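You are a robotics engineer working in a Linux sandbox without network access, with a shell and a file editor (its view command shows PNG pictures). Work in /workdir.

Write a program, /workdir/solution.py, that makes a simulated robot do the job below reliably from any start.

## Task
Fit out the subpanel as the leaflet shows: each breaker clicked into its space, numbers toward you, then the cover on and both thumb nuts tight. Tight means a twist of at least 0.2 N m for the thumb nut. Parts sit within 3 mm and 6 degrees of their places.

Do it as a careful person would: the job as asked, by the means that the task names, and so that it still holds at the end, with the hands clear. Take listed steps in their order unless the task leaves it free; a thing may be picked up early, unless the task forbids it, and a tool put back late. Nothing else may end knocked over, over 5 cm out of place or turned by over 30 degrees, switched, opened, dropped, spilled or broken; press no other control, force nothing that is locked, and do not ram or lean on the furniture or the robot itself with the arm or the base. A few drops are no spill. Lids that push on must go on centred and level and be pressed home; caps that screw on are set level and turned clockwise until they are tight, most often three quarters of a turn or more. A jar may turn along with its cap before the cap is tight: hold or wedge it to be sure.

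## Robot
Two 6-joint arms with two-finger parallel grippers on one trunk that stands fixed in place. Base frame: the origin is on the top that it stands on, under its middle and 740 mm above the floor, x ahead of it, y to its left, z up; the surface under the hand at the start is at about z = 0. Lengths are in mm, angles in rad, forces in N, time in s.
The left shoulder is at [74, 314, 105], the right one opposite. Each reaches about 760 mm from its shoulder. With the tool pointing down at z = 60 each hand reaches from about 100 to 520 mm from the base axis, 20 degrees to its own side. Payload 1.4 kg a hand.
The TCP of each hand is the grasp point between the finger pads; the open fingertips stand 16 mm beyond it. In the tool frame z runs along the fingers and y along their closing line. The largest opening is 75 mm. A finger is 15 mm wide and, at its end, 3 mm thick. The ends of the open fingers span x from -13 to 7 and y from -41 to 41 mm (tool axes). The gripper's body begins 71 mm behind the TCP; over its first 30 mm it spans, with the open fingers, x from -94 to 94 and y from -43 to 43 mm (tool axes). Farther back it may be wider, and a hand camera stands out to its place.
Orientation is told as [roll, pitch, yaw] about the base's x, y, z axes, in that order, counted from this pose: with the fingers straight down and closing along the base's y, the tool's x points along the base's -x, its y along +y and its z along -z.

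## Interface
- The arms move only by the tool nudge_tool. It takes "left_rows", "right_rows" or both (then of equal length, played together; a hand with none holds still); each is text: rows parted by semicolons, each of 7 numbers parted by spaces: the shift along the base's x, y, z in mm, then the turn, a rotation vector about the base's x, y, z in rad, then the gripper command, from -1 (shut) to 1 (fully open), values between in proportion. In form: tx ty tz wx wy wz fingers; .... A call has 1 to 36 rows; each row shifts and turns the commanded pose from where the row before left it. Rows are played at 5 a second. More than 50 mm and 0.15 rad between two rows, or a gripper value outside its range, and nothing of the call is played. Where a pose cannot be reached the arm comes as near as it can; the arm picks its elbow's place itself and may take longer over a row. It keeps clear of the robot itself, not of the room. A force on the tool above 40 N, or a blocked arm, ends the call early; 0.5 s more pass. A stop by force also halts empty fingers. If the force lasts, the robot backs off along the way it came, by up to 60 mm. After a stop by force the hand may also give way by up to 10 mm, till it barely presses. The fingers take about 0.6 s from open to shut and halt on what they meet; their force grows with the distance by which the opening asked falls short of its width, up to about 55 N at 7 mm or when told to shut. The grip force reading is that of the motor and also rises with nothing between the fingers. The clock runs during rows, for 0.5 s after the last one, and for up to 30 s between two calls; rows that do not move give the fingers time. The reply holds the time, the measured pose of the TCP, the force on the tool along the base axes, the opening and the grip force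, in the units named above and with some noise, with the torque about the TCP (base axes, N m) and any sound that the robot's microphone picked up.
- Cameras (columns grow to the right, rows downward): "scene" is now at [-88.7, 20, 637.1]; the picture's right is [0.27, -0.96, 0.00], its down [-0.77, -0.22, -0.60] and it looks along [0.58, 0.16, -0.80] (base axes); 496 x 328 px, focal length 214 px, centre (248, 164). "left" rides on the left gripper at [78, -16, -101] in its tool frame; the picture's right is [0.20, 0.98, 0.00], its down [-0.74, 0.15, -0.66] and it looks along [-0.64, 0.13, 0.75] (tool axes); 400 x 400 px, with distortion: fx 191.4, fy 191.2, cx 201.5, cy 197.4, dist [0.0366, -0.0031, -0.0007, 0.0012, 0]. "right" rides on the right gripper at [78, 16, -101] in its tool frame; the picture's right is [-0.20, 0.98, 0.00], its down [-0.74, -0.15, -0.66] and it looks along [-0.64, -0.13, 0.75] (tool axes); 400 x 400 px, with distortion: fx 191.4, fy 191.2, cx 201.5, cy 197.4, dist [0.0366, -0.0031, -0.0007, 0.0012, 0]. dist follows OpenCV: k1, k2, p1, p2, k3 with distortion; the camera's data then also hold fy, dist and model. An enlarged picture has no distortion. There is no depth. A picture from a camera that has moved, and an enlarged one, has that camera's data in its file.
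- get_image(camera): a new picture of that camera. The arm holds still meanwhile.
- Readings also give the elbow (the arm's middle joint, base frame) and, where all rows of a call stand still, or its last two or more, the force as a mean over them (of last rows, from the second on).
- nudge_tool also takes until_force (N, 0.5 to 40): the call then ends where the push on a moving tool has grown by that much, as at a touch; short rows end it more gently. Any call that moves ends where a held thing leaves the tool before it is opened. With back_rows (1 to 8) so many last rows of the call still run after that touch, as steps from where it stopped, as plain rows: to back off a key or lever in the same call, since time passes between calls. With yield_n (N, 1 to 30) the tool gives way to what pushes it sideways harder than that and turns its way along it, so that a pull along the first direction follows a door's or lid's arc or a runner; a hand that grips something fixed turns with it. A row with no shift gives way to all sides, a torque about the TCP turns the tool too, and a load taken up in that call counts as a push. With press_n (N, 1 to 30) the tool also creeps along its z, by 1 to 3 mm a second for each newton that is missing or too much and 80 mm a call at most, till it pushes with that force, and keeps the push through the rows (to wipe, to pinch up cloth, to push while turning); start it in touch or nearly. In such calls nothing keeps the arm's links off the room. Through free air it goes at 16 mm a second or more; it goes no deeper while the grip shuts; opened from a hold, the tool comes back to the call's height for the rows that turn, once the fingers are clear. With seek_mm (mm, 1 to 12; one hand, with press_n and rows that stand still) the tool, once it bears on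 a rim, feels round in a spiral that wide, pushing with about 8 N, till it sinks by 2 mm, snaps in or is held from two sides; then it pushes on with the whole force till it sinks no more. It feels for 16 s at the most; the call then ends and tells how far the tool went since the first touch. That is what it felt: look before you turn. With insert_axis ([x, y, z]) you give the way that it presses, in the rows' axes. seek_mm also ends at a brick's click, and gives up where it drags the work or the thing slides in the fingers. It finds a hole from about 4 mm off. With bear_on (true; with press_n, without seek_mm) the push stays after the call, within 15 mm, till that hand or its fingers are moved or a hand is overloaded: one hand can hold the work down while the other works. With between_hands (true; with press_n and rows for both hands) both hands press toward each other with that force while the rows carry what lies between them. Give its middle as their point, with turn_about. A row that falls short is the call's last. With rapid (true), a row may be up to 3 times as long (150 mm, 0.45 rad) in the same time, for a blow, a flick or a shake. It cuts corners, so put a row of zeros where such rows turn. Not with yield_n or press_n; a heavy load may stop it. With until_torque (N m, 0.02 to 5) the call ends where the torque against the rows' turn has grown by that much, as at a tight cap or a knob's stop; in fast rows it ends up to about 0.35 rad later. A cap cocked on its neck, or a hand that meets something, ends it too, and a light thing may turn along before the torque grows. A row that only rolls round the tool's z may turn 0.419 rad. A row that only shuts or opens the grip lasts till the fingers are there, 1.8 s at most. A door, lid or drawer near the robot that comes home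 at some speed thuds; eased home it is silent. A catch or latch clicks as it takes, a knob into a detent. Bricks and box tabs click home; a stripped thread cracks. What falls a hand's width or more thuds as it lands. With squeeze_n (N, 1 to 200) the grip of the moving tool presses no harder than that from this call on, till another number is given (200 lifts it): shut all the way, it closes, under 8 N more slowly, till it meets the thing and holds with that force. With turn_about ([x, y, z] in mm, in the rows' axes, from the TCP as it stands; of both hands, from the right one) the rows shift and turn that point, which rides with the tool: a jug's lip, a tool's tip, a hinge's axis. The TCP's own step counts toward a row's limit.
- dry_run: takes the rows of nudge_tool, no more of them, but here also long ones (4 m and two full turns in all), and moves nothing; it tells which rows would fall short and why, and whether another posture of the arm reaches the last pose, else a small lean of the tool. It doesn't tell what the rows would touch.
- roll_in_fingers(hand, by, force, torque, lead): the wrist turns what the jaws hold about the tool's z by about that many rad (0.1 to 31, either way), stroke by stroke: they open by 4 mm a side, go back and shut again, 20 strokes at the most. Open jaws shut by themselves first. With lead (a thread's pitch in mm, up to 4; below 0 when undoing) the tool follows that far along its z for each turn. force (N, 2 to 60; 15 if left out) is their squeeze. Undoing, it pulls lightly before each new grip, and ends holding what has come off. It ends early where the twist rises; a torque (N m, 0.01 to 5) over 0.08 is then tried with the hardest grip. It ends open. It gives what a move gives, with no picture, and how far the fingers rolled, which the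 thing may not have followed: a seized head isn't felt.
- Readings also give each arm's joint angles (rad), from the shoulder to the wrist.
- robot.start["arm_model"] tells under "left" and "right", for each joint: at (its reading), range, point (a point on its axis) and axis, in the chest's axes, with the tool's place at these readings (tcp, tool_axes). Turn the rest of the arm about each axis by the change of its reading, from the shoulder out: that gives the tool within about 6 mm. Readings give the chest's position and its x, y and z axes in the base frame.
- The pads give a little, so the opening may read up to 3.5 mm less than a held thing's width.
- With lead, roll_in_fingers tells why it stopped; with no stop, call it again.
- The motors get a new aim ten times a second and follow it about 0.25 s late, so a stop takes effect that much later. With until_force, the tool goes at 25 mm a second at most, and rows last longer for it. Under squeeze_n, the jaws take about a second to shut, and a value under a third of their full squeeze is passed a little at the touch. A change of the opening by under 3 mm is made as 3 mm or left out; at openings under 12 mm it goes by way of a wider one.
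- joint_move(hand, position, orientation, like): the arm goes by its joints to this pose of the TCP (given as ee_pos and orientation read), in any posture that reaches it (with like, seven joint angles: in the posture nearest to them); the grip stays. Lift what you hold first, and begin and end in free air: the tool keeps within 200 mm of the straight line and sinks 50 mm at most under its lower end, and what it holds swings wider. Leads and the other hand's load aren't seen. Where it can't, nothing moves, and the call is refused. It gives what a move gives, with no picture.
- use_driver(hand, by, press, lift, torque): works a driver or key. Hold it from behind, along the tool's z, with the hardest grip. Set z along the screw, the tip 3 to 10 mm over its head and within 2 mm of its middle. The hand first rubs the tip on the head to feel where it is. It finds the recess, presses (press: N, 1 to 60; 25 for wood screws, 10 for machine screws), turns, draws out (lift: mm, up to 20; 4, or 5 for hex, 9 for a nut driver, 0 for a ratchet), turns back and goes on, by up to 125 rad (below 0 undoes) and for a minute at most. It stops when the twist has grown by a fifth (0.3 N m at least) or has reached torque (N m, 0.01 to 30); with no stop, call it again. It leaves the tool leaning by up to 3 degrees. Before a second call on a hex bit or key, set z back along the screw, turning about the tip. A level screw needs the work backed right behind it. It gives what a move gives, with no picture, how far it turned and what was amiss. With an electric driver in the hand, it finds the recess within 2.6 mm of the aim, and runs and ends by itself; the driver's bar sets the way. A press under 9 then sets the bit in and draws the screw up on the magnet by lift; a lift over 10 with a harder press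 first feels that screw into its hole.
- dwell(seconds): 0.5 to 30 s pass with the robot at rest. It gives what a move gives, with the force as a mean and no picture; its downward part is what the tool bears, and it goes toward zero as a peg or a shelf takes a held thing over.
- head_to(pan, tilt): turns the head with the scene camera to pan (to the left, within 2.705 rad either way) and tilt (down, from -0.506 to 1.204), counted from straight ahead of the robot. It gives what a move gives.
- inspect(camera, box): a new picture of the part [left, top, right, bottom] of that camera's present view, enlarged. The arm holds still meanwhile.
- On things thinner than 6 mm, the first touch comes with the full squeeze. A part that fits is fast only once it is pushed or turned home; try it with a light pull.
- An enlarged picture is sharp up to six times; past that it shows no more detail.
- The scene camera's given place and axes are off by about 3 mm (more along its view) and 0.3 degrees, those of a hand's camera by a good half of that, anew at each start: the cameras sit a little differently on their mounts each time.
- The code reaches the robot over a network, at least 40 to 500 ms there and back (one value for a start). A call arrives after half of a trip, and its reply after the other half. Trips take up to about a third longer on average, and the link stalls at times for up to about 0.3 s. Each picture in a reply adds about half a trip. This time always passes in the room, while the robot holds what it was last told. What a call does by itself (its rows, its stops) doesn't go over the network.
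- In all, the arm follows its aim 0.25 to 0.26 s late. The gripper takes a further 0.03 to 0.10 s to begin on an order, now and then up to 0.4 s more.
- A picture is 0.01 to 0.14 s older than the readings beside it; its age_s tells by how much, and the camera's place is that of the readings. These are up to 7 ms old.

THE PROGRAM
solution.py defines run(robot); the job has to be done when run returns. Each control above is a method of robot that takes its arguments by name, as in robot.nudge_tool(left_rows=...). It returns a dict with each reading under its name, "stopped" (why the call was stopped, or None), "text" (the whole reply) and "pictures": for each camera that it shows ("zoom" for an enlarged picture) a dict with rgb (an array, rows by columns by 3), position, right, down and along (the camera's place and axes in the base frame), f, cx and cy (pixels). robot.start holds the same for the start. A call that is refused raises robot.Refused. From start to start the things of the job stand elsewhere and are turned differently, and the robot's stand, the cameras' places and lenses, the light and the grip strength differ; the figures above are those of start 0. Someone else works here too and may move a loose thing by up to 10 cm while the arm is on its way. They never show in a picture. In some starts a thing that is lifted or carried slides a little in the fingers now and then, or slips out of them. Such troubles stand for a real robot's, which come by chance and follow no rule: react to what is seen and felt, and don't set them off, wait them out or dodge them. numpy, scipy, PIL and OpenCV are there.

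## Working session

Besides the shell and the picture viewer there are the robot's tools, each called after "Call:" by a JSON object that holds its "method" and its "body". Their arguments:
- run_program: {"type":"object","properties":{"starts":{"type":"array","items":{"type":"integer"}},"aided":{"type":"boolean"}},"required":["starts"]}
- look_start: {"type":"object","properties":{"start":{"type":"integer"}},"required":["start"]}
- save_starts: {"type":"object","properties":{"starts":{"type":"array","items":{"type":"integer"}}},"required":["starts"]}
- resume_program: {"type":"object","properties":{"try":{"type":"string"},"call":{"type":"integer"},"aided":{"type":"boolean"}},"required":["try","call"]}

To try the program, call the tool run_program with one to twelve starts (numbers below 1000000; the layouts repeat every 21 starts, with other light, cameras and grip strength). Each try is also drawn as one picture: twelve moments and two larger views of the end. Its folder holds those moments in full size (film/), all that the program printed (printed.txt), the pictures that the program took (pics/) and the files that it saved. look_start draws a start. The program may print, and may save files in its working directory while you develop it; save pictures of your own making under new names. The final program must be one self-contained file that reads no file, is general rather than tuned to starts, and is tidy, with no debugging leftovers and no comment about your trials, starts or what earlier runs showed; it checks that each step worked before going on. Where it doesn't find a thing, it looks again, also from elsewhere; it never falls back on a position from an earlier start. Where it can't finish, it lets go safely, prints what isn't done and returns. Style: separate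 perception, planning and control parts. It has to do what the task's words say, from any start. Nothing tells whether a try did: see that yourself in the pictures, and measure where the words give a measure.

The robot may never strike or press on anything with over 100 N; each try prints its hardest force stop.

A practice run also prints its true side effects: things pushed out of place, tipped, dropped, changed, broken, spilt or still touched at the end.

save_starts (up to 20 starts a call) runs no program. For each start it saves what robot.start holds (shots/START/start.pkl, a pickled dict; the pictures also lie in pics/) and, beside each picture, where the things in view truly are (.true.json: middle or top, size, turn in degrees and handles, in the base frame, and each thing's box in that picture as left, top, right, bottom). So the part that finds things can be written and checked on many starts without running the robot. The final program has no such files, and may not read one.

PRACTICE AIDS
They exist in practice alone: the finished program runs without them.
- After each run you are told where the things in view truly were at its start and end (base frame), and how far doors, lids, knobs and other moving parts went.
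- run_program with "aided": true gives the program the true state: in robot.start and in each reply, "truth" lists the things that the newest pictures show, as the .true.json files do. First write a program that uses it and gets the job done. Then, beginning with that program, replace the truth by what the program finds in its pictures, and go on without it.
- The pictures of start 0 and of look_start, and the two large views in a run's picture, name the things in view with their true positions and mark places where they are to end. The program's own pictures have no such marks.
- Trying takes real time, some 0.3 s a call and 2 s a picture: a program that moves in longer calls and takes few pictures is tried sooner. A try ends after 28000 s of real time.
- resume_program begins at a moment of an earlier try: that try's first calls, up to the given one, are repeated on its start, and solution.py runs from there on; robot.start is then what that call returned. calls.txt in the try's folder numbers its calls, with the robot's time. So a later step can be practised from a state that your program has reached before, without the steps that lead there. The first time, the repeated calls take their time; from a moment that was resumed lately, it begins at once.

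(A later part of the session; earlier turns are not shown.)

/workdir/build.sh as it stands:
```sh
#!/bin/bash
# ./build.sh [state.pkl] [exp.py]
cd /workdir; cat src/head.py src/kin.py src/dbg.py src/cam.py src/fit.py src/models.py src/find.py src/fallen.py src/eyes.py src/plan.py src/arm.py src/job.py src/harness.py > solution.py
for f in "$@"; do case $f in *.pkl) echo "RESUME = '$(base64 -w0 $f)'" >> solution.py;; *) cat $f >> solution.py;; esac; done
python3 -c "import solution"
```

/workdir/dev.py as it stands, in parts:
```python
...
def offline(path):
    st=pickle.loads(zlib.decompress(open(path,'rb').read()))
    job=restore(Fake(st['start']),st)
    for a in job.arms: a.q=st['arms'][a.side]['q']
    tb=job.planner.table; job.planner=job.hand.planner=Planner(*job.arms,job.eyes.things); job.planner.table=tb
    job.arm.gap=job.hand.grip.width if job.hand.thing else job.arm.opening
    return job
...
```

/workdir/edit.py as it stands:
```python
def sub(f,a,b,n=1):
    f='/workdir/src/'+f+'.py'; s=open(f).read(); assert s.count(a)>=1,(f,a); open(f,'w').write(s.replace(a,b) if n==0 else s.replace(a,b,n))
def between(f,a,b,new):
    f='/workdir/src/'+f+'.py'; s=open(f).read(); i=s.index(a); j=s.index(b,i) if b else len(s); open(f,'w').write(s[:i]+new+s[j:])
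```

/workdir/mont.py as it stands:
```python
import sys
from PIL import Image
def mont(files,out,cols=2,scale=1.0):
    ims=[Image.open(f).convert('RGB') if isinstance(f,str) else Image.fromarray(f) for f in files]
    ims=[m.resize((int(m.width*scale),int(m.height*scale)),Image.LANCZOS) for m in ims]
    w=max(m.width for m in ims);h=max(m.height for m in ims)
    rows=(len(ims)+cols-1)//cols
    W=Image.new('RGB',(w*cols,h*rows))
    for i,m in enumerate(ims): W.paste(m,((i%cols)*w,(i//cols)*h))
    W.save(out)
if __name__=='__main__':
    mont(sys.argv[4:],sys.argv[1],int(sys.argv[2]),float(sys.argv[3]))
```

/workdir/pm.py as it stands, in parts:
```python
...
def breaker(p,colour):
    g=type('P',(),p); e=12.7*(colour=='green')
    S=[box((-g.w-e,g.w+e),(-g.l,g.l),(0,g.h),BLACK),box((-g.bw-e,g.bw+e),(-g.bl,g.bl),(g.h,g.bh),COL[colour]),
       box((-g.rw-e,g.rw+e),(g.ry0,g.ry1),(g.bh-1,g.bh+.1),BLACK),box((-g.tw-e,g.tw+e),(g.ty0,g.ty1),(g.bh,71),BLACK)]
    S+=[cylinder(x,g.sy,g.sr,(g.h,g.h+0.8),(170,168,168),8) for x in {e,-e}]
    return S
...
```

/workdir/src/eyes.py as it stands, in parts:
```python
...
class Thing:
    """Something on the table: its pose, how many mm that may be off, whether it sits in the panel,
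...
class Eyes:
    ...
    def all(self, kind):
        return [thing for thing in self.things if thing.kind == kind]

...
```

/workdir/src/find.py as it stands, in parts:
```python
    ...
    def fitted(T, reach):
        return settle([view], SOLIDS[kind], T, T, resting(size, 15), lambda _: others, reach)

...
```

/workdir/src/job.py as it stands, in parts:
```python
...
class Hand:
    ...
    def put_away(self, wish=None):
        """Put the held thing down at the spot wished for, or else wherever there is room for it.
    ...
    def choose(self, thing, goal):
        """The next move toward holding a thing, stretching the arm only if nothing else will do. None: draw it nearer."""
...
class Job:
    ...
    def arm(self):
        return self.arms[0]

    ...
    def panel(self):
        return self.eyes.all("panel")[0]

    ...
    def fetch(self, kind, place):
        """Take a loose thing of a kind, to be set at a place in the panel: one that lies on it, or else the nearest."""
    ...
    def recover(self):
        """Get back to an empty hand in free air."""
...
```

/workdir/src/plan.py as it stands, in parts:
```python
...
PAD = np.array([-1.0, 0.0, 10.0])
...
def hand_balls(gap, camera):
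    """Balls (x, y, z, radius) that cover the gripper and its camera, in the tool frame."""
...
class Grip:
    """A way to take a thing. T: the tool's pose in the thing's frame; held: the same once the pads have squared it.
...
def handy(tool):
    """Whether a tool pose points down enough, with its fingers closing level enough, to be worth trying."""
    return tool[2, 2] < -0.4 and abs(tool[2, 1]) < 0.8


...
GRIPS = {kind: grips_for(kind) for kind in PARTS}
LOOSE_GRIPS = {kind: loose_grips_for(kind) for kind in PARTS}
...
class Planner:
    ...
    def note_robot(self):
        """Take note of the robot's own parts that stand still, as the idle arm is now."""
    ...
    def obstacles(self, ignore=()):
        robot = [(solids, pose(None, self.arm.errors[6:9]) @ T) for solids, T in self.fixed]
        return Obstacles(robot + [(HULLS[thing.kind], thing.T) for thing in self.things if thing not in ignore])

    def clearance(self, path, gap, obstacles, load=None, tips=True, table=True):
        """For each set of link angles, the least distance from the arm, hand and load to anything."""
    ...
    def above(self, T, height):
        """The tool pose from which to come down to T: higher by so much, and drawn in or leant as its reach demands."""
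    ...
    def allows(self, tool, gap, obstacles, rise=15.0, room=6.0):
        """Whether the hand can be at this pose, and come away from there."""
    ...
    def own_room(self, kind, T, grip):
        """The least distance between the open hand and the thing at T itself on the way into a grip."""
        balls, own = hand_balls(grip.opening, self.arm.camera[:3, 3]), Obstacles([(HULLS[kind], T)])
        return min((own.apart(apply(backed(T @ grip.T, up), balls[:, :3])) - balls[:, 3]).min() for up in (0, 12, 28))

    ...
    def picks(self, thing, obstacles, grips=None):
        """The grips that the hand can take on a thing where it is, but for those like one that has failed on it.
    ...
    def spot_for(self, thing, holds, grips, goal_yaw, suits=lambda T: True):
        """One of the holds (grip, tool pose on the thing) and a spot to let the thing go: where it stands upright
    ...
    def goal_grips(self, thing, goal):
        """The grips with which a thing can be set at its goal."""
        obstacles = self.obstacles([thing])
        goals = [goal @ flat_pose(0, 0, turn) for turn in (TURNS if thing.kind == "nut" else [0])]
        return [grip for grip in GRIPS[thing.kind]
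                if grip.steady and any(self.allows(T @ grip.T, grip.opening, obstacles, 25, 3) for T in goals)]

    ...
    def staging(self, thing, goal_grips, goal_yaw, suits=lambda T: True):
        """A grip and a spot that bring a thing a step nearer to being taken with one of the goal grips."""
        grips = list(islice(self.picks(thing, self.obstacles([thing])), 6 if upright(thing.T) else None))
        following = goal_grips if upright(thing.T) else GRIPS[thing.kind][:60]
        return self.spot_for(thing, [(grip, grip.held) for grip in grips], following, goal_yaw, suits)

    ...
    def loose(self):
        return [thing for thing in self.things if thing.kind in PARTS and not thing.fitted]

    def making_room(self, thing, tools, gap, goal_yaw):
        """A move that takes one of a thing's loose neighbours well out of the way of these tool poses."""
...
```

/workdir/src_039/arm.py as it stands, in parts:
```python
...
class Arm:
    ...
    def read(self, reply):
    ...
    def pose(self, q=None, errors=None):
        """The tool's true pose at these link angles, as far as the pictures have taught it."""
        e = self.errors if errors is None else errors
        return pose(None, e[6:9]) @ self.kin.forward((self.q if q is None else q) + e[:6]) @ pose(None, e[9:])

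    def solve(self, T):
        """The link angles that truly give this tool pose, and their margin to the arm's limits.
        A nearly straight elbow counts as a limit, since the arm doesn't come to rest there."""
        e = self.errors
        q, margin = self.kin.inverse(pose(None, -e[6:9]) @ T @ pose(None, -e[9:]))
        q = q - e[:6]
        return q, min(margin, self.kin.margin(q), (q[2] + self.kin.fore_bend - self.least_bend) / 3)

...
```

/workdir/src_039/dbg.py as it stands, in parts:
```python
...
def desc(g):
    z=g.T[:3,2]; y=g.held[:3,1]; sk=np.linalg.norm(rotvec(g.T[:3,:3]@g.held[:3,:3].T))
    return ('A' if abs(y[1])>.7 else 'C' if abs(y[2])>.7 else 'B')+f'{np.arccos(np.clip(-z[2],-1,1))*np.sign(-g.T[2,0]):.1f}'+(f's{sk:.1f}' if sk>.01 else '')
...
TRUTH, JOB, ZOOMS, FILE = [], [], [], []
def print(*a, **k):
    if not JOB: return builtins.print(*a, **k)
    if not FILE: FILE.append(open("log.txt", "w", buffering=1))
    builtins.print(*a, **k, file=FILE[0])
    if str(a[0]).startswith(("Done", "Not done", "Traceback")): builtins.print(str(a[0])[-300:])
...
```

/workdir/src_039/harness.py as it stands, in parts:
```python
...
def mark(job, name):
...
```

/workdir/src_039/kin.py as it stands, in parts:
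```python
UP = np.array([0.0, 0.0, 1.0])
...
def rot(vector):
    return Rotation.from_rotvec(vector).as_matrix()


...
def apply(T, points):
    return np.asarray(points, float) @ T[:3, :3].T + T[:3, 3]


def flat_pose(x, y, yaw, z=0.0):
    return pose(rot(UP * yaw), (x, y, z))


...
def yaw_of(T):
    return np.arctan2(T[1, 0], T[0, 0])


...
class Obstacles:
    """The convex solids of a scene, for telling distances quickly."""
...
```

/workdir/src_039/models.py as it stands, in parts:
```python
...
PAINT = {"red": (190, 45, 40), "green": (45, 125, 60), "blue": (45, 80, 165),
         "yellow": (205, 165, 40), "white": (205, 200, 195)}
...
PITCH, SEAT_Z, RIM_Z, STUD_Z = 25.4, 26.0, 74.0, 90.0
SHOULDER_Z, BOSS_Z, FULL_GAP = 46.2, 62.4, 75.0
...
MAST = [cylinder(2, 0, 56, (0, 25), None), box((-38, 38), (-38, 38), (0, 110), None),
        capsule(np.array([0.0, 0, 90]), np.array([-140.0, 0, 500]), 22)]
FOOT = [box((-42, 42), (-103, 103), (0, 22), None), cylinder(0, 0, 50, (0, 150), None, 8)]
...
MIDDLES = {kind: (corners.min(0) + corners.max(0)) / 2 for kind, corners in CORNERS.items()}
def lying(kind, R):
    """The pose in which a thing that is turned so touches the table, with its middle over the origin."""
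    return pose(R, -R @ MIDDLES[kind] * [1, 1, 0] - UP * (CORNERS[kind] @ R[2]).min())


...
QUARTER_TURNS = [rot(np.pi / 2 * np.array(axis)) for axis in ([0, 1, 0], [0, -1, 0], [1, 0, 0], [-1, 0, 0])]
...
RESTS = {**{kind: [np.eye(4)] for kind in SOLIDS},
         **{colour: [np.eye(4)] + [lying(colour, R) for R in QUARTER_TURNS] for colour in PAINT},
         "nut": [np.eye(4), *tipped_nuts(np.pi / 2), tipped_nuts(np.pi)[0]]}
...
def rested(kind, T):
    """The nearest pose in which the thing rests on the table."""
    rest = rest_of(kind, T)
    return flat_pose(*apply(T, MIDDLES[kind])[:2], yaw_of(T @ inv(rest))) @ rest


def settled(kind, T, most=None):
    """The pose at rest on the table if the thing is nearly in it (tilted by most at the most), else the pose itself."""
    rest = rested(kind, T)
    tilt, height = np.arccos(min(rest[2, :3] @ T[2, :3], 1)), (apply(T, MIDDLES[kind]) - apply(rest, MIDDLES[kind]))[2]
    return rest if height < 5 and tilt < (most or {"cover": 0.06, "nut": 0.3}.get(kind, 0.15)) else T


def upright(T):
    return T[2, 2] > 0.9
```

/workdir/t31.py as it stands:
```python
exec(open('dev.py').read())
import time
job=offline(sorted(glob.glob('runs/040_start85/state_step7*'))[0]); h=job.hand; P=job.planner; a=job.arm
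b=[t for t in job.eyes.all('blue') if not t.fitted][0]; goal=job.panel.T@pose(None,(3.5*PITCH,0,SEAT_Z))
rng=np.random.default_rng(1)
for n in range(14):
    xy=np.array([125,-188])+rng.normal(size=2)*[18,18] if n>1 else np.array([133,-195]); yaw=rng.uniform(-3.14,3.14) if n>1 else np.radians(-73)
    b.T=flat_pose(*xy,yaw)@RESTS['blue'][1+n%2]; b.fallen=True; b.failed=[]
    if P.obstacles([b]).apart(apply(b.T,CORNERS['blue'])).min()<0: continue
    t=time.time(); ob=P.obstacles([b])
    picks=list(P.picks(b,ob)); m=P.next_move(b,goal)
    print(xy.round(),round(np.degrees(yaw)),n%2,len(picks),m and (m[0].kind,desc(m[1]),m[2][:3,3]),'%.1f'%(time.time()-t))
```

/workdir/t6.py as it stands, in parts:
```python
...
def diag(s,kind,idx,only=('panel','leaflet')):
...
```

```bash
cd /workdir && sed -i 's/if P.obstacles(\[b\]).apart(apply(b.T,CORNERS\[.blue.\])).min()<0: continue/if Obstacles([(FOOT,pose(None,P.idle.kin.base))]).apart(apply(b.T,CORNERS["blue"])).min()<-3: continue/; s/range(14)/range(36)/; s/\[125,-188\]/[135,-180]/' t31.py && python3 t31.py; ls runs/039_start85/pics | grep png | tail -30 | tr '\n' ' '
```

```text
[ 133 -195] -73 0 11 ('blue', 'C1.6', array([ 100.5, -110. ,   12. ])) 0.9
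[ 133 -195] -73 1 0 None 0.2
[ 141. -165.] -128 0 14 ('blue', 'C-1.6', array([ 136. , -117.5,   12. ])) 0.8
[ 112. -164.] -28 1 11 ('blue', 'C1.6', array([ 136. , -117.5,   12. ])) 0.8
[ 125. -170.] 18 0 37 ('blue', 'A1.0', array([136., -82.,   0.])) 0.9
[ 140. -179.] 14 1 7 ('blue', 'C1.6', array([181.8, -84.7,  12. ])) 0.8
[ 146. -179.] -35 1 9 ('blue', 'C1.6', array([ 136. , -117.5,   12. ])) 0.9
[ 121. -185.] 90 0 12 ('blue', 'A-1.0', array([136., -82.,   0.])) 0.8
[ 130. -157.] 173 1 33 ('blue', 'A1.6', array([ 100.5, -110. ,   12. ])) 1.1
[ 127. -176.] 169 1 9 ('blue', 'C-1.6', array([ 136. , -117.5,   12. ])) 1.0
[ 133. -142.] 44 0 39 ('blue', 'A1.0', array([136., -82.,   0.])) 1.1
[ 128. -143.] 150 1 31 ('blue', 'C-1.6', array([ 136. , -117.5,   12. ])) 1.0
[ 147. -189.] -15 0 12 ('blue', 'C1.6', array([ 136. , -117.5,   12. ])) 1.0
[ 138. -178.] 127 1 15 ('blue', 'C-1.6', array([ 100.5, -110. ,   12. ])) 1.0
[ 123. -181.] 122 0 14 ('blue', 'C1.6', array([ 136. , -117.5,   12. ])) 1.0
[ 133. -178.] 91 1 7 ('blue', 'C-1.6', array([ 136. , -117.5,   12. ])) 1.0
[ 126. -169.] 66 0 19 ('blue', 'A-1.0', array([136., -82.,   0.])) 0.9
[ 141. -195.] 109 1 14 ('blue', 'C-1.6', array([ 100.5, -110. ,   12. ])) 1.0
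[ 126. -164.] 128 0 19 ('blue', 'C1.6', array([ 136. , -117.5,   12. ])) 1.1
[ 151. -180.] -10 1 9 ('blue', 'C1.6', array([ 136. , -117.5,   12. ])) 1.0
[ 129. -179.] 52 0 22 ('blue', 'A-1.0', array([136., -82.,   0.])) 0.9
[ 117. -200.] -78 1 0 None 0.2
[ 127. -176.] 110 0 10 ('blue', 'C1.6', array([ 136. , -117.5,   12. ])) 1.0
[ 130. -195.] 32 0 26 ('blue', 'A1.0', array([136., -82.,   0.])) 1.0
[ 140. -164.] 151 1 24 ('blue', 'C-1.6', array([ 136. , -117.5,   12. ])) 1.0
[ 108. -182.] 58 0 16 ('blue', 'A-1.0', array([136., -82.,   0.])) 0.9
[ 149. -177.] -104 1 23 ('blue', 'A-0.8', array([248., -26.,   0.])) 1.0
[ 113. -164.] 117 0 15 ('blue', 'C1.6', array([ 136. , -117.5,   12. ])) 1.0
[ 123. -180.] -66 1 7 ('blue', 'C-1.6', array([ 136. , -117.5,   12. ])) 0.9
[ 143. -164.] -37 0 24 ('blue', 'C1.6', array([ 136. , -117.5,   12. ])) 1.0
[ 133. -185.] -28 1 9 ('blue', 'C1.6', array([ 136. , -117.5,   12. ])) 0.9
719_left.png 720_left.png 723_left.png 725_left.png 727_left.png 730_left.png 732_left.png 734_left.png 735_zoom.png 736_left.png 740_left.png 742_left.png 744_left.png 745_zoom.png 746_left.png 750_left.png 752_left.png 754_left.png 755_zoom.png 757_left.png 761_left.png 763_left.png 765_left.png 766_zoom.png 767_left.png 771_left.png 773_left.png 775_left.png 776_zoom.png 777_left.png 
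```

```bash
cd /workdir && cat > t32.py <<'EOF'
exec(open('dev.py').read())
job=offline(sorted(glob.glob('runs/040_start85/state_step7*'))[0]); h=job.hand; P=job.planner; a=job.arm
b=[t for t in job.eyes.all('blue') if not t.fitted][0]; goal=job.panel.T@pose(None,(3.5*PITCH,0,SEAT_Z))
for xy,yaw in (((133,-195),-73),((117,-200),-78)):
  b.T=flat_pose(*xy,np.radians(yaw))@RESTS['blue'][2]; b.failed=[]; print('up axis',b.T[:3,2])
  rows=[]
  for g in LOOSE_GRIPS['blue']:
    T=b.T@g.T
    if not handy(T): continue
    q,m=a.solve(T)
    if m<0.0 or P.own_room('blue',b.T,g)<-0.5: continue
    parts=[Obstacles([f]) for f in [(MAST,np.eye(4)),(P.fixed[0][0][3:],np.eye(4)),(FOOT,P.fixed[2][1]),(P.fixed[2][0][2:],P.fixed[2][1])]]
    far=Obstacles([(MAST,pose(None,(-2000,0,0)))])
    c=[P.clearance(q,g.opening,o,table=False,tips=False)[0] for o in parts]+[P.clearance(q,g.opening,far,table=False)[0],P.clearance(q,g.opening,far,tips=False)[0],P.clearance(q,g.opening,P.obstacles([b]))[0]+6]
    rows.append((min(c),desc(g),m,np.array(c),T[:3,2]*100))
  for r in sorted(rows,key=lambda r:-r[0])[:6]: print('%.1f %s %.2f'%r[:3],r[3],r[4])
EOF
python3 t32.py
cat > t33.py <<'EOF'
exec(open('dev.py').read())
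job=offline('runs/040_start88/state_trouble_308.pkl'); h=job.hand; P=job.planner; a=job.arm
print([(t.kind,t.T[:2,3].round()) for t in job.eyes.things if not t.fitted],[t.kind for t in job.eyes.gone], a.errors*np.r_[[1000]*6,[1]*6])
y=Thing('yellow',flat_pose(802.8,479.1,np.radians(-92)),3); job.eyes.things.append(y); ob=P.obstacles([y])
a.least_bend=0.03
rows=[]
for turn in (np.pi/2,-np.pi/2):
 for yy in (-33,-29,-25,25,29,33):
  for floor in (22,28,34,38):
   for lean in np.arange(0.9,1.5,0.05):
    for skew in (0,-.25,.25):
     for roll in (0,-.3,.3,-.5,.5,-.7,.7):
      g=Grip(turn,lean,floor,24,(0,yy),skew); pad=apply(g.T,PAD)
      g.T=pose(None,pad)@pose(rot([0,roll,0]))@pose(None,-pad)@g.T
      T=y.T@g.T
      if T[0,2]<0.3: continue
      q,m=a.solve(T)
      if m>-0.2: rows.append((abs(roll),m,P.clearance(q,50,ob,tips=False)[0],yy,floor,lean,skew,roll,q[2]+a.kin.fore_bend))
rows=np.array(rows); np.set_printoptions(precision=2)
for r in (0,.3,.5,.7):
    s=rows[(rows[:,0]==r)&(rows[:,2]>5)]; print(r,len(s)); print(s[np.argsort(-s[:,1])[:4]])
EOF
python3 t33.py
```

```text
up axis [-0.3  1.   0. ]
14.3 C-1.6 0.02 [67.2 41.6 41.6 43.3 67.2 28.9 14.3] [-36.6 -11.2 -92.4]
10.3 C-1.6 0.02 [68.7 40.4 41.6 42.2 68.7 24.9 10.3] [-36.6 -11.2 -92.4]
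10.0 C1.6 0.00 [65.3 27.7 44.  37.4 65.3 31.8 10. ] [-53.1 -16.2 -83.1]
7.7 C-1.6 0.01 [57.4 15.  21.4 21.4 57.4 35.5  7.7] [-18.7  -5.7 -98.1]
7.5 C-1.6 0.01 [73.7 67.7 64.4 71.3 73.7 17.5  7.5] [-53.1 -16.2 -83.1]
6.5 C-1.6 0.02 [58.2 13.8 21.4 20.3 58.2 31.5  6.5] [-18.7  -5.7 -98.1]
up axis [-0.2  1.   0. ]
1.3 A-1.0 0.39 [11.6  8.8 19.2 16.  91.6 27.8  1.3] [ 11.6 -54.3 -83.1]
1.3 A-1.0 0.39 [11.6  7.6 23.2 17.1 89.9 31.8  1.3] [ 11.6 -54.3 -83.1]
1.0 A-0.8 0.47 [ 5.1 17.4 22.8 30.3 89.5 19.3  1. ] [ 14.7 -69.2 -70.7]
1.0 A-0.8 0.46 [ 5.1 16.3 25.1 31.7 87.9 23.3  1. ] [ 14.7 -69.2 -70.7]
0.9 A-1.0 0.39 [12.2  6.7 19.2 13.6 88.9 27.8  0.9] [ 11.6 -54.3 -83.1]
0.7 A-1.0 0.38 [11.6  6.5 26.  18.5 88.4 35.8  0.7] [ 11.6 -54.3 -83.1]
[('panel', array([414., 192.])), ('leaflet', array([597., -65.])), ('cover', array([819., 261.])), ('blue', array([558., 393.])), ('nut', array([270., -29.])), ('nut', array([187., -29.]))] ['yellow'] [ 4.   1.7 -1.1 -0.2 40.3  5.9 -2.1 -5.6  0.9  4.8  0.9 -5.6]
0 0
[]
0.3 0
[]
0.5 5
[[  0.5    0.02   8.9  -33.    38.     1.3    0.25  -0.5    0.1 ]
 [  0.5   -0.09   6.89 -33.    38.     1.2   -0.25   0.5    0.  ]
 [  0.5   -0.1    5.39 -33.    34.     1.05   0.     0.5    0.  ]
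 [  0.5   -0.1    8.52 -29.    38.     1.3    0.25  -0.5    0.  ]]
0.7 44
[[  0.7    0.16   5.46 -33.    38.     1.45   0.25  -0.7    0.5 ]
 [  0.7    0.14   5.46 -29.    38.     1.45   0.25  -0.7    0.44]
 [  0.7    0.12   8.59 -33.    38.     1.25  -0.25   0.7    0.4 ]
 [  0.7    0.12   6.79 -33.    34.     1.4    0.25  -0.7    0.38]]
```

```bash
cd /workdir && cat > t33.py <<'EOF'
exec(open('dev.py').read())
job=offline('runs/040_start88/state_trouble_308.pkl'); h=job.hand; P=job.planner; a=job.arm
for place in ((802.8,479.1,-92),(808,441,-76),(790,517,-132),(769,563,-69)):
 y=Thing('yellow',flat_pose(*place[:2],np.radians(place[2])),3); job.eyes.things.append(y); ob=P.obstacles([y])
 a.least_bend=0.03
 rows=[]
 for turn,yy in ((np.pi/2,1),(-np.pi/2,1),(np.pi/2,-1),(-np.pi/2,-1)):
  for off in (28,32):
   for zc in (30,34,38):
    for lean in np.arange(1.0,1.5,0.07):
     for skew in (0,-.25,.25,-.5,.5):
      for roll in (-.6,.6,-.75,.75,-.9,.9,-1.05,1.05):
       R = rot(UP * turn) @ rot([0, lean, 0]) @ np.diag([1.0, -1.0, -1.0]); pad=np.array([0,yy*off,zc])
       G=pose(rot(UP*skew)@rot([0,roll,0]),pad)@pose(R,-R@PAD); T=y.T@G
       if T[0,2]<0.3: continue
       q,m=a.solve(T)
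       if m>0.05 and P.allows(T,52,ob): rows.append((abs(roll),zc,off,m,yy,turn,lean,skew,roll,q[2]+a.kin.fore_bend,P.clearance(q,52,ob)[0],P.clearance(q,52,ob,tips=False)[0]))
 rows=np.array(rows).reshape(-1,12); np.set_printoptions(precision=2); print(place,len(rows))
 for r in (.6,.75,.9,1.05):
  for zc in (30,34,38):
    s=rows[(rows[:,0]==r)&(rows[:,1]==zc)]
    if len(s): print(len(s),s[np.argmax(s[:,3])])
 job.eyes.things.remove(y)
EOF
python3 t33.py
```

```text
(802.8, 479.1, -92) 27
2 [ 0.6  38.   32.    0.13 -1.   -1.57  1.14  0.5  -0.6   0.41  7.53  7.53]
1 [ 0.75 30.   32.    0.09 -1.   -1.57  1.07  0.5  -0.75  0.3   4.36 10.73]
3 [ 0.75 34.   32.    0.15 -1.   -1.57  1.14  0.5  -0.75  0.49  7.88  7.88]
3 [ 0.75 38.   32.    0.15 -1.   -1.57  1.14  0.5  -0.75  0.48 11.88 11.88]
6 [ 0.9  34.   32.    0.2  -1.   -1.57  1.21  0.5  -0.9   0.64  5.89  6.25]
6 [ 0.9  38.   32.    0.2  -1.   -1.57  1.21  0.5  -0.9   0.64  9.89 10.25]
1 [ 1.05 34.   32.    0.06 -1.   -1.57  1.    0.5  -1.05  0.21  4.37  6.02]
5 [ 1.05 38.   32.    0.18 -1.   -1.57  1.14  0.5  -1.05  0.57  7.32  7.32]
(808, 441, -76) 96
5 [ 0.6  30.   32.    0.14 -1.   -1.57  1.07  0.5  -0.6   0.44  7.13  7.83]
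5 [ 0.6  34.   32.    0.13 -1.   -1.57  1.07  0.5  -0.6   0.43 11.13 11.83]
11 [ 0.6  38.   32.    0.17 -1.   -1.57  1.14  0.5  -0.6   0.54  7.53  7.53]
8 [ 0.75 30.   32.    0.19 -1.   -1.57  1.07  0.5  -0.75  0.6   4.36  8.16]
10 [ 0.75 34.   32.    0.2  -1.   -1.57  1.14  0.25 -0.75  0.62  7.88  7.88]
12 [ 0.75 38.   32.    0.21 -1.   -1.57  1.14  0.5  -0.75  0.67  9.45  9.45]
4 [ 0.9  30.   32.    0.2  -1.   -1.57  1.    0.5  -0.9   0.64  2.05  6.97]
14 [ 0.9  34.   32.    0.24 -1.   -1.57  1.21  0.25 -0.9   0.75  5.89  6.24]
14 [ 0.9  38.   32.    0.24 -1.   -1.57  1.21  0.25 -0.9   0.75  9.89 10.24]
4 [ 1.05 34.   32.    0.23 -1.   -1.57  1.    0.5  -1.05  0.73  4.37  6.02]
9 [ 1.05 38.   28.    0.24 -1.   -1.57  1.07  0.5  -1.05  0.74  7.54  7.54]
(790, 517, -132) 0
(769, 563, -69) 118
6 [ 0.6  30.   32.    0.16 -1.   -1.57  1.07  0.5  -0.6   0.52  7.13  7.83]
6 [ 0.6  34.   32.    0.16 -1.   -1.57  1.07  0.5  -0.6   0.51 11.13 11.83]
13 [ 0.6  38.   32.    0.19 -1.   -1.57  1.14  0.5  -0.6   0.61  7.53  7.53]
8 [ 0.75 30.   32.    0.21 -1.   -1.57  1.07  0.5  -0.75  0.65  4.36 10.74]
13 [ 0.75 34.   32.    0.23 -1.   -1.57  1.14  0.5  -0.75  0.72  7.87  7.87]
13 [ 0.75 38.   32.    0.23 -1.   -1.57  1.14  0.5  -0.75  0.72 11.87 11.87]
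4 [ 0.9  30.   32.    0.21 -1.   -1.57  1.    0.5  -0.9   0.67  2.05  6.97]
19 [ 0.9  34.   32.    0.27 -1.   -1.57  1.21  0.5  -0.9   0.84  5.89  6.24]
19 [ 0.9  38.   32.    0.27 -1.   -1.57  1.21  0.5  -0.9   0.84  9.89 10.24]
4 [ 1.05 34.   32.    0.24 -1.   -1.57  1.    0.5  -1.05  0.75  4.37  6.02]
13 [ 1.05 38.   32.    0.27 -1.   -1.57  1.14  0.5  -1.05  0.85  7.32  7.32]
```

```bash
cd /workdir
python3 - <<'EOF'
from edit import sub, between
# grips
sub("plan", '''    The fingertips reach down to the floor at a place of a frame in the thing. With steady grips it may be fitted."""

    def __init__(self, turn, lean, floor, width, at=(0.0, 0.0), skew=0.0, cost=0.0, steady=False, frame=np.eye(4)):''',
'''    The fingertips reach down to the floor at a place of a frame in the thing. They may be off square to its faces,
    skewed round the frame's z and rolled round its y. With steady grips it may be fitted."""

    def __init__(self, turn, lean, floor, width, at=(0.0, 0.0), skew=0.0, cost=0.0, steady=False, frame=np.eye(4), roll=0.0):''')
sub("plan", "pose(rot(UP * skew), pad)", "pose(rot(UP * skew) @ rot([0, roll, 0]), pad)")
sub("plan", "min(width + 22 + 70 * abs(skew), FULL_GAP)", "min(width + 22 + max(70 * abs(skew), 16 * abs(roll)), FULL_GAP)")
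sub("plan", "cost + abs(lean - 0.14) + abs(skew), steady", "cost + abs(lean - 0.14) + abs(skew) + abs(roll), steady")
sub("plan", "def loose_grips_for(kind):", '''def end_grips():
    """Grips on the near end of a far breaker. The hand is rolled, so that it can lean out farther above the table."""
    grips = [Grip(side * np.pi / 2, lean, floor, 24, (0, side * y), skew, abs(skew) + y / 20 + floor / 50, roll=roll)
             for side in (1, -1) for lean in np.arange(0.93, 1.3, 0.07) for y in (24, 28, 31) for floor in (22, 26, 29)
             for skew in (0, -0.15, 0.15, -0.3, 0.3) for roll in (-0.45, 0.45, -0.6, 0.6, -0.75, 0.75, -0.9, 0.9)]
    return sorted(grips, key=lambda grip: grip.cost)


def loose_grips_for(kind):''')
sub("plan", "TWISTING = ", "END_GRIPS = end_grips()\nTWISTING = ")
sub("plan", '''        self.note_robot()

''', '''        self.end_grips = [grip for grip in END_GRIPS if self.clears_table(grip.T, grip) and self.own_room("red", np.eye(4), grip) > 0]
        self.note_robot()

''')
between("plan", "    def is_level(", "    def righting_grips", '''    def clears_table(self, tool, grip):
        balls = hand_balls(grip.opening, self.arm.camera[:3, 3])
        return (apply(tool, balls[:, :3])[:, 2] - balls[:, 3] > np.where(balls[:, 2] < -15, 8, 0)).all()

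    def is_level(self, tool, grip):
        """Whether the fingers open about level in this pose, and the hand stays above the table."""
        return abs(tool[2, 1]) <= 0.2 and tool[2, 2] <= -0.25 and self.clears_table(tool, grip)

''')
between("plan", "    def staging(", "    def loose(self)", '''    def staging(self, thing, goal_grips, goal_yaw, suits=lambda T: True, among=None):
        """A grip and a spot that bring a thing a step nearer to being taken with one of the goal grips."""
        grips = list(islice(self.picks(thing, self.obstacles([thing]), among), 6 if upright(thing.T) else None))
        following = goal_grips if upright(thing.T) else GRIPS[thing.kind][:60]
        return self.spot_for(thing, [(grip, grip.held) for grip in grips], following, goal_yaw, suits)

    def next_move(self, thing, goal):
        """What to take next, with which grip, and where to put it down on the way (None: carry it to its goal)."""
        grips = self.goal_grips(thing, goal)
        direct = grips and upright(thing.T) and next(self.picks(thing, self.obstacles([thing]), grips), None)
        if direct:
            return thing, direct, None
        for among in [None, self.end_grips] if self.offers_end(thing) else [None]:
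            staged = self.staging(thing, grips, yaw_of(goal), among=among)
            if staged:
                return thing, *staged
            for grip in islice(self.picks(thing, self.obstacles(self.loose()), among), 3):
                tool = thing.T @ grip.T
                move = self.making_room(thing, [tool, self.above(tool, 55)], grip.opening, yaw_of(goal))
                if move:
                    return move
        return None

    def offers_end(self, thing):
        """Whether a thing is a single breaker that stands far out on the table."""
        far = np.linalg.norm(thing.T[:3, 3] - self.arm.kin.base) > 660
        return far and thing.kind in PAINT and thing.kind != "green" and upright(thing.T) and not thing.propped

''')
# releases
sub("models", '''RELEASES = {**RESTS, "nut":''', '''PITCHES = [rot([angle, 0, 0]) for angle in (0, 0.12, -0.12, 0.24, -0.24)]
RELEASES = {**RESTS, **{colour: [lying(colour, R) for R in PITCHES + QUARTER_TURNS] for colour in PAINT},
            "nut":''')
between("models", "def settled(", "def upright(", '''def settled(kind, T):
    """The pose at rest on the table if the thing is nearly in it, else the pose itself."""
    rest = rested(kind, T)
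    tilt, height = np.arccos(min(rest[2, :3] @ T[2, :3], 1)), (apply(T, MIDDLES[kind]) - apply(rest, MIDDLES[kind]))[2]
    return rest if height < 5 and tilt < {"cover": 0.06, "nut": 0.3}.get(kind, 0.15) else T


def released(kind, T):
    """The pose that a thing is taken to have once it has been let go at T, in touch with the table."""
    rest = rested(kind, T)
    return rest if rest[2, :3] @ T[2, :3] > 0.9 else T


''')
sub("plan", "settled(kind, release, 0.45)", "released(kind, release)")
sub("plan", "settled(kind, T, 0.45)", "released(kind, T)")
sub("job", "settled(thing.kind, spot, 0.45)", "released(thing.kind, spot)")
sub("plan", "for release in RELEASES[kind][:1] if upright(thing.T) else", "for release in filter(upright, RELEASES[kind]) if upright(thing.T) else")
# sweep measure
sub("plan", '''                radii = np.linalg.norm(points - base, axis=3)
                far = (radii.mean(2) + radii.min(2)).max(0) / 2
''', '''                far = self.remoteness(thing, paths, points).max(0)
''')
sub("plan", "    def sweep_for(", '''    def remoteness(self, thing, poses, points):
        """How hard a thing is to reach in each of these poses, in which its outline has these points."""
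        if self.offers_end(thing):
            wrists = np.array([apply(grip.T, self.arm.kin.wrist) for grip in self.end_grips[::7] if abs(grip.skew) < 0.2])
            wrists = wrists @ poses[..., :3, :3].swapaxes(-1, -2) + poses[..., None, :3, 3]
            return np.linalg.norm(wrists - self.arm.kin.base, axis=-1).min(-1)
        radii = np.linalg.norm(points - self.arm.kin.base, axis=-1)
        return (radii.mean(-1) + radii.min(-1)) / 2

    def sweep_for(''')
sub("plan", "        self.cost, self.steady = cost", "        self.skew, self.roll = skew, roll\n        self.cost, self.steady = cost")
sub("dbg", "+(f's{sk:.1f}' if sk>.01 else '')", "+(f's{g.skew:.2f}' if g.skew else '')+(f'r{g.roll:.2f} {apply(g.T,PAD)}' if g.roll else '')")
EOF
cat > t34.py <<'EOF'
import time; t=time.time()
exec(open('dev.py').read()); print('load',time.time()-t)
for f in ['runs/040_start88/state_step6_258.pkl',sorted(glob.glob('runs/040_start109/state_step6*'))[0]]:
  t=time.time(); job=offline(f); h=job.hand; P=job.planner; a=job.arm; print(f,len(END_GRIPS),len(P.end_grips),'%.1f'%(time.time()-t), a.kin.wrist)
  y=job.eyes.all('yellow')[0]; goal=job.panel.T@pose(None,(2.5*PITCH,0,SEAT_Z))
  for k in range(7):
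    t=time.time()
    try: m=h.choose(y,goal)
    except Trouble as e: print(e); break
    if m is None:
        tools,T=P.sweep_for(y); y.T=T; print(' sweep',len(tools),T[:2,3],round(np.degrees(yaw_of(T))),a.least_bend,'%.1fs'%(time.time()-t))
    else:
        print(' move',m[0].kind,desc(m[1]),None if m[2] is None else (m[2][:3,3],m[2][2,2].round(2)),a.least_bend,'%.1fs'%(time.time()-t))
        if m[2] is None: break
        m[0].T=released(m[0].kind,m[2])
EOF
python3 t34.py
```

```text
load 1.6780962944030762
runs/040_start88/state_step6_258.pkl 4320 754 0.6 [ -44.     0.1 -166.3]
 move blue A0.9 (array([360., 534.,   0.]), np.float64(1.0)) 0.3 2.1s
 sweep 9 [798.7 492.7] -119 0.3 2.4s
 move yellow B1.2r0.90 [  0.  -31.   38.3] (array([472., 422.,   0.]), np.float64(1.0)) 0.03 3.0s
 move yellow A0.2 None 0.3 0.0s
runs/040_start109/state_step6_244.pkl 4320 754 0.6 [ -43.9    0.  -166.3]
 move blue B1.0 (array([444., 450.,   0.]), np.float64(1.0)) 0.3 0.7s
 move yellow B1.2s0.30r0.90 [ -0.  -31.   38.3] (array([360., 534.,   0.]), np.float64(1.0)) 0.3 0.6s
 move yellow A0.2 None 0.3 0.0s
```

```bash
cd /workdir && python3 - <<'EOF'
from edit import sub, between
sub("job", '''        self.thing.T = self.arm.pose() @ self.held

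    def put_down''', '''        self.thing.T = self.arm.pose() @ self.held
        print("   true in hand", [(t["centre"], t["yaw"], t["tilt"]) for m, t in TRUTH if m == self.eyes.robot.n and self.thing.kind in t["name"]], "seen", apply(self.thing.T, MIDDLES[self.thing.kind]), round(np.degrees(yaw_of(self.thing.T))), round(np.degrees(np.arccos(self.thing.T[2, 2])))) if self.grip.roll else None  #D

    def put_down''')
sub("plan", '''        self.end_grips = [grip for grip in END_GRIPS if self.clears_table(grip.T, grip) and self.own_room("red", np.eye(4), grip) > 0]
''', '''        self.end_grips = [grip for grip in END_GRIPS
                          if self.clears_table(grip.T, grip) and self.own_room("red", np.eye(4), grip) > 0]
''')
EOF
cat > brk.py <<'EOF'
def EXPERIMENT(job):
    steps = list(job.steps())[:7]
    def only_fetch():
        job.fetch("yellow", pose(None, (2.5 * PITCH, 0, SEAT_Z)))
    steps[6] = ("the yellow breaker", only_fetch)
    while job.done < len(steps):
        name, step = steps[job.done]
        for _ in range(5):
            try:
                print("=== %s  t=%.0f" % (name, job.arm.reply["time_s"]))
                step(); break
            except Exception as trouble:
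                if not isinstance(trouble, Trouble): print(traceback.format_exc())
                print(f"Trouble with {name}: {trouble}."); mark(job, "trouble")
                job.recover()
        else:
            print("Not done:", name); return
        job.done += 1; mark(job, "step%d" % job.done)
    print("Done.")
EOF
./build.sh brk.py
```

```text
(no output)
```

Call:
{"method": "run_program", "body": {"starts": [4,25,46,67,88,109,130,151], "aided": true}}

```text
start 4: the program ran to its end; ended at 603 s after 336 calls; force stops 0; side effects: sub breaker is still touched; picture: runs/041_start4/film.png
truly, at the start (base frame, mm): kitchen subpanel middle [415.0, 193.0, 45.0], turned -126.0 degrees; panel cover middle [820.0, 261.0, 11.0], turned -136.0 degrees; green double breaker middle [133.0, 127.0, 36.0], turned -170.0 degrees; red breaker middle [634.0, 339.0, 36.0], turned -143.0 degrees; blue breaker middle [110.0, 14.0, 36.0], turned -127.0 degrees; white breaker middle [530.0, 449.0, 36.0], turned -120.0 degrees; red breaker middle [231.0, 34.0, 36.0], turned -114.0 degrees; yellow breaker middle [792.0, 513.0, 36.0], turned -132.0 degrees; blue breaker middle [648.0, 431.0, 36.0], turned -124.0 degrees; thumb nut middle [279.0, -18.0, 8.0], turned -144.0 degrees; thumb nut middle [189.0, -22.0, 8.0], turned -141.0 degrees; subpanel leaflet middle [594.0, -65.0, 133.0], turned -155.0 degrees
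truly, at the end (base frame, mm): kitchen subpanel middle [415.0, 193.0, 45.0], turned -126.0 degrees; panel cover middle [820.0, 261.0, 11.0], turned -136.0 degrees; green double breaker middle [460.0, 255.0, 62.0], turned -127.0 degrees; red breaker middle [392.0, 163.0, 62.0], turned -126.0 degrees; blue breaker middle [422.0, 204.0, 62.0], turned -127.0 degrees; white breaker middle [407.0, 183.0, 62.0], turned -126.0 degrees; red breaker middle [437.0, 224.0, 62.0], turned -126.0 degrees; yellow breaker middle [469.0, 525.0, 76.0], turned -128.0 degrees; blue breaker middle [413.0, 465.0, 36.0], turned -129.0 degrees; thumb nut middle [279.0, -18.0, 8.0], turned -144.0 degrees; thumb nut middle [189.0, -22.0, 8.0], turned -141.0 degrees
Done.

start 25: the program ran to its end; ended at 470 s after 312 calls; force stops 0; side effects: sub breaker is still touched; picture: runs/041_start25/film.png
truly, at the start (base frame, mm): kitchen subpanel middle [415.0, 193.0, 45.0], turned -126.0 degrees; panel cover middle [820.0, 261.0, 11.0], turned -136.0 degrees; green double breaker middle [133.0, 127.0, 36.0], turned -170.0 degrees; red breaker middle [634.0, 339.0, 36.0], turned -143.0 degrees; blue breaker middle [110.0, 14.0, 36.0], turned -127.0 degrees; white breaker middle [530.0, 449.0, 36.0], turned -120.0 degrees; red breaker middle [231.0, 34.0, 36.0], turned -114.0 degrees; yellow breaker middle [792.0, 513.0, 36.0], turned -132.0 degrees; blue breaker middle [648.0, 431.0, 36.0], turned -124.0 degrees; thumb nut middle [279.0, -18.0, 8.0], turned -144.0 degrees; thumb nut middle [189.0, -22.0, 8.0], turned -141.0 degrees; subpanel leaflet middle [594.0, -65.0, 133.0], turned -155.0 degrees
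truly, at the end (base frame, mm): kitchen subpanel middle [415.0, 193.0, 45.0], turned -126.0 degrees; panel cover middle [820.0, 261.0, 11.0], turned -136.0 degrees; green double breaker middle [460.0, 255.0, 62.0], turned -127.0 degrees; red breaker middle [392.0, 163.0, 62.0], turned -125.0 degrees; blue breaker middle [422.0, 204.0, 62.0], turned -126.0 degrees; white breaker middle [407.0, 183.0, 62.0], turned -125.0 degrees; red breaker middle [437.0, 224.0, 62.0], turned -126.0 degrees; yellow breaker middle [368.0, 533.0, 72.0], turned -38.0 degrees; blue breaker middle [452.0, 449.0, 36.0], turned -130.0 degrees; thumb nut middle [279.0, -18.0, 8.0], turned -144.0 degrees; thumb nut middle [189.0, -22.0, 8.0], turned -141.0 degrees
Done.

start 46: the program ran to its end; ended at 514 s after 307 calls; force stops 0; side effects: sub breaker is still touched; picture: runs/041_start46/film.png
truly, at the start (base frame, mm): kitchen subpanel middle [415.0, 193.0, 45.0], turned -126.0 degrees; panel cover middle [820.0, 261.0, 11.0], turned -136.0 degrees; green double breaker middle [133.0, 127.0, 36.0], turned -170.0 degrees; red breaker middle [634.0, 339.0, 36.0], turned -143.0 degrees; blue breaker middle [110.0, 14.0, 36.0], turned -127.0 degrees; white breaker middle [530.0, 449.0, 36.0], turned -120.0 degrees; red breaker middle [231.0, 34.0, 36.0], turned -114.0 degrees; yellow breaker middle [792.0, 513.0, 36.0], turned -132.0 degrees; blue breaker middle [648.0, 431.0, 36.0], turned -124.0 degrees; thumb nut middle [279.0, -18.0, 8.0], turned -144.0 degrees; thumb nut middle [189.0, -22.0, 8.0], turned -141.0 degrees; subpanel leaflet middle [594.0, -65.0, 133.0], turned -155.0 degrees
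truly, at the end (base frame, mm): kitchen subpanel middle [415.0, 193.0, 45.0], turned -126.0 degrees; panel cover middle [820.0, 261.0, 11.0], turned -136.0 degrees; green double breaker middle [460.0, 255.0, 62.0], turned -126.0 degrees; red breaker middle [392.0, 163.0, 62.0], turned -126.0 degrees; blue breaker middle [422.0, 204.0, 62.0], turned -126.0 degrees; white breaker middle [407.0, 183.0, 62.0], turned -126.0 degrees; red breaker middle [437.0, 224.0, 62.0], turned -126.0 degrees; yellow breaker middle [479.0, 418.0, 76.0], turned -125.0 degrees; blue breaker middle [365.0, 534.0, 36.0], turned -96.0 degrees; thumb nut middle [279.0, -18.0, 8.0], turned -144.0 degrees; thumb nut middle [189.0, -22.0, 8.0], turned -141.0 degrees
Done.

start 67: the program ran to its end; ended at 552 s after 347 calls; force stops 0; side effects: none; picture: runs/041_start67/film.png
truly, at the start (base frame, mm): kitchen subpanel middle [415.0, 193.0, 45.0], turned -126.0 degrees; panel cover middle [820.0, 261.0, 11.0], turned -136.0 degrees; green double breaker middle [133.0, 127.0, 36.0], turned -170.0 degrees; red breaker middle [634.0, 339.0, 36.0], turned -143.0 degrees; blue breaker middle [110.0, 14.0, 36.0], turned -127.0 degrees; white breaker middle [530.0, 449.0, 36.0], turned -120.0 degrees; red breaker middle [231.0, 34.0, 36.0], turned -114.0 degrees; yellow breaker middle [792.0, 513.0, 36.0], turned -132.0 degrees; blue breaker middle [648.0, 431.0, 36.0], turned -124.0 degrees; thumb nut middle [279.0, -18.0, 8.0], turned -144.0 degrees; thumb nut middle [189.0, -22.0, 8.0], turned -141.0 degrees; subpanel leaflet middle [594.0, -65.0, 133.0], turned -155.0 degrees
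truly, at the end (base frame, mm): kitchen subpanel middle [415.0, 193.0, 45.0], turned -126.0 degrees; panel cover middle [820.0, 261.0, 11.0], turned -136.0 degrees; green double breaker middle [460.0, 255.0, 62.0], turned -126.0 degrees; red breaker middle [392.0, 163.0, 62.0], turned -126.0 degrees; blue breaker middle [422.0, 204.0, 62.0], turned -126.0 degrees; white breaker middle [407.0, 183.0, 62.0], turned -127.0 degrees; red breaker middle [437.0, 224.0, 62.0], turned -126.0 degrees; yellow breaker middle [816.0, 497.0, 12.0], turned 22.0 degrees; thumb nut middle [279.0, -18.0, 8.0], turned -144.0 degrees; thumb nut middle [189.0, -22.0, 8.0], turned -141.0 degrees
Not done:

start 88: the program ran to its end; ended at 531 s after 319 calls; force stops 0; side effects: sub breaker is still touched; picture: runs/041_start88/film.png
truly, at the start (base frame, mm): kitchen subpanel middle [415.0, 193.0, 45.0], turned -126.0 degrees; panel cover middle [820.0, 261.0, 11.0], turned -136.0 degrees; green double breaker middle [133.0, 127.0, 36.0], turned -170.0 degrees; red breaker middle [634.0, 339.0, 36.0], turned -143.0 degrees; blue breaker middle [110.0, 14.0, 36.0], turned -127.0 degrees; white breaker middle [530.0, 449.0, 36.0], turned -120.0 degrees; red breaker middle [231.0, 34.0, 36.0], turned -114.0 degrees; yellow breaker middle [792.0, 513.0, 36.0], turned -132.0 degrees; blue breaker middle [648.0, 431.0, 36.0], turned -124.0 degrees; thumb nut middle [279.0, -18.0, 8.0], turned -144.0 degrees; thumb nut middle [189.0, -22.0, 8.0], turned -141.0 degrees; subpanel leaflet middle [594.0, -65.0, 133.0], turned -155.0 degrees
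truly, at the end (base frame, mm): kitchen subpanel middle [415.0, 193.0, 45.0], turned -126.0 degrees; panel cover middle [820.0, 261.0, 11.0], turned -136.0 degrees; green double breaker middle [460.0, 255.0, 62.0], turned -127.0 degrees; red breaker middle [392.0, 163.0, 62.0], turned -127.0 degrees; blue breaker middle [422.0, 204.0, 62.0], turned -127.0 degrees; white breaker middle [407.0, 183.0, 62.0], turned -127.0 degrees; red breaker middle [437.0, 224.0, 62.0], turned -126.0 degrees; yellow breaker middle [483.0, 418.0, 72.0], turned -123.0 degrees; blue breaker middle [367.0, 535.0, 36.0], turned -153.0 degrees; thumb nut middle [279.0, -18.0, 8.0], turned -144.0 degrees; thumb nut middle [189.0, -22.0, 8.0], turned -141.0 degrees
Done.

start 109: the program ran to its end; ended at 634 s after 403 calls; force stops 0; side effects: none; picture: runs/041_start109/film.png
truly, at the start (base frame, mm): kitchen subpanel middle [415.0, 193.0, 45.0], turned -126.0 degrees; panel cover middle [820.0, 261.0, 11.0], turned -136.0 degrees; green double breaker middle [133.0, 127.0, 36.0], turned -170.0 degrees; red breaker middle [634.0, 339.0, 36.0], turned -143.0 degrees; blue breaker middle [110.0, 14.0, 36.0], turned -127.0 degrees; white breaker middle [530.0, 449.0, 36.0], turned -120.0 degrees; red breaker middle [231.0, 34.0, 36.0], turned -114.0 degrees; yellow breaker middle [792.0, 513.0, 36.0], turned -132.0 degrees; blue breaker middle [648.0, 431.0, 36.0], turned -124.0 degrees; thumb nut middle [279.0, -18.0, 8.0], turned -144.0 degrees; thumb nut middle [189.0, -22.0, 8.0], turned -141.0 degrees; subpanel leaflet middle [594.0, -65.0, 133.0], turned -155.0 degrees
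truly, at the end (base frame, mm): kitchen subpanel middle [415.0, 193.0, 45.0], turned -126.0 degrees; panel cover middle [820.0, 261.0, 11.0], turned -136.0 degrees; green double breaker middle [460.0, 255.0, 62.0], turned -127.0 degrees; red breaker middle [392.0, 163.0, 62.0], turned -126.0 degrees; blue breaker middle [422.0, 204.0, 62.0], turned -126.0 degrees; white breaker middle [407.0, 183.0, 62.0], turned -126.0 degrees; red breaker middle [437.0, 224.0, 62.0], turned -126.0 degrees; yellow breaker middle [820.0, 482.0, 36.0], turned -126.0 degrees; thumb nut middle [279.0, -18.0, 8.0], turned -144.0 degrees; thumb nut middle [189.0, -22.0, 8.0], turned -141.0 degrees
Not done:

start 130: the program ran to its end; ended at 624 s after 413 calls; force stops 0; side effects: none; picture: runs/041_start130/film.png
truly, at the start (base frame, mm): kitchen subpanel middle [415.0, 193.0, 45.0], turned -126.0 degrees; panel cover middle [820.0, 261.0, 11.0], turned -136.0 degrees; green double breaker middle [133.0, 127.0, 36.0], turned -170.0 degrees; red breaker middle [634.0, 339.0, 36.0], turned -143.0 degrees; blue breaker middle [110.0, 14.0, 36.0], turned -127.0 degrees; white breaker middle [530.0, 449.0, 36.0], turned -120.0 degrees; red breaker middle [231.0, 34.0, 36.0], turned -114.0 degrees; yellow breaker middle [792.0, 513.0, 36.0], turned -132.0 degrees; blue breaker middle [648.0, 431.0, 36.0], turned -124.0 degrees; thumb nut middle [279.0, -18.0, 8.0], turned -144.0 degrees; thumb nut middle [189.0, -22.0, 8.0], turned -141.0 degrees; subpanel leaflet middle [594.0, -65.0, 133.0], turned -155.0 degrees
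truly, at the end (base frame, mm): kitchen subpanel middle [415.0, 193.0, 45.0], turned -126.0 degrees; panel cover middle [820.0, 261.0, 11.0], turned -136.0 degrees; green double breaker middle [460.0, 255.0, 62.0], turned -126.0 degrees; red breaker middle [392.0, 163.0, 62.0], turned -126.0 degrees; blue breaker middle [422.0, 204.0, 62.0], turned -126.0 degrees; white breaker middle [407.0, 183.0, 62.0], turned -126.0 degrees; red breaker middle [437.0, 224.0, 62.0], turned -126.0 degrees; yellow breaker middle [828.0, 478.0, 36.0], turned -148.0 degrees; thumb nut middle [279.0, -18.0, 8.0], turned -144.0 degrees; thumb nut middle [189.0, -22.0, 8.0], turned -141.0 degrees
Not done:

start 151: the program ran to its end; ended at 619 s after 367 calls; force stops 0; side effects: none; picture: runs/041_start151/film.png
truly, at the start (base frame, mm): kitchen subpanel middle [415.0, 193.0, 45.0], turned -126.0 degrees; panel cover middle [820.0, 261.0, 11.0], turned -136.0 degrees; green double breaker middle [133.0, 127.0, 36.0], turned -170.0 degrees; red breaker middle [634.0, 339.0, 36.0], turned -143.0 degrees; blue breaker middle [110.0, 14.0, 36.0], turned -127.0 degrees; white breaker middle [530.0, 449.0, 36.0], turned -120.0 degrees; red breaker middle [231.0, 34.0, 36.0], turned -114.0 degrees; yellow breaker middle [792.0, 513.0, 36.0], turned -132.0 degrees; blue breaker middle [648.0, 431.0, 36.0], turned -124.0 degrees; thumb nut middle [279.0, -18.0, 8.0], turned -144.0 degrees; thumb nut middle [189.0, -22.0, 8.0], turned -141.0 degrees; subpanel leaflet middle [594.0, -65.0, 133.0], turned -155.0 degrees
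truly, at the end (base frame, mm): kitchen subpanel middle [415.0, 193.0, 45.0], turned -126.0 degrees; panel cover middle [820.0, 261.0, 11.0], turned -136.0 degrees; green double breaker middle [460.0, 255.0, 62.0], turned -127.0 degrees; red breaker middle [392.0, 163.0, 62.0], turned -125.0 degrees; blue breaker middle [422.0, 204.0, 62.0], turned -127.0 degrees; white breaker middle [407.0, 183.0, 62.0], turned -126.0 degrees; red breaker middle [437.0, 224.0, 62.0], turned -127.0 degrees; yellow breaker middle [865.0, 495.0, 12.0], turned 27.0 degrees; thumb nut middle [279.0, -18.0, 8.0], turned -144.0 degrees; thumb nut middle [189.0, -22.0, 8.0], turned -141.0 degrees
Not done:
```

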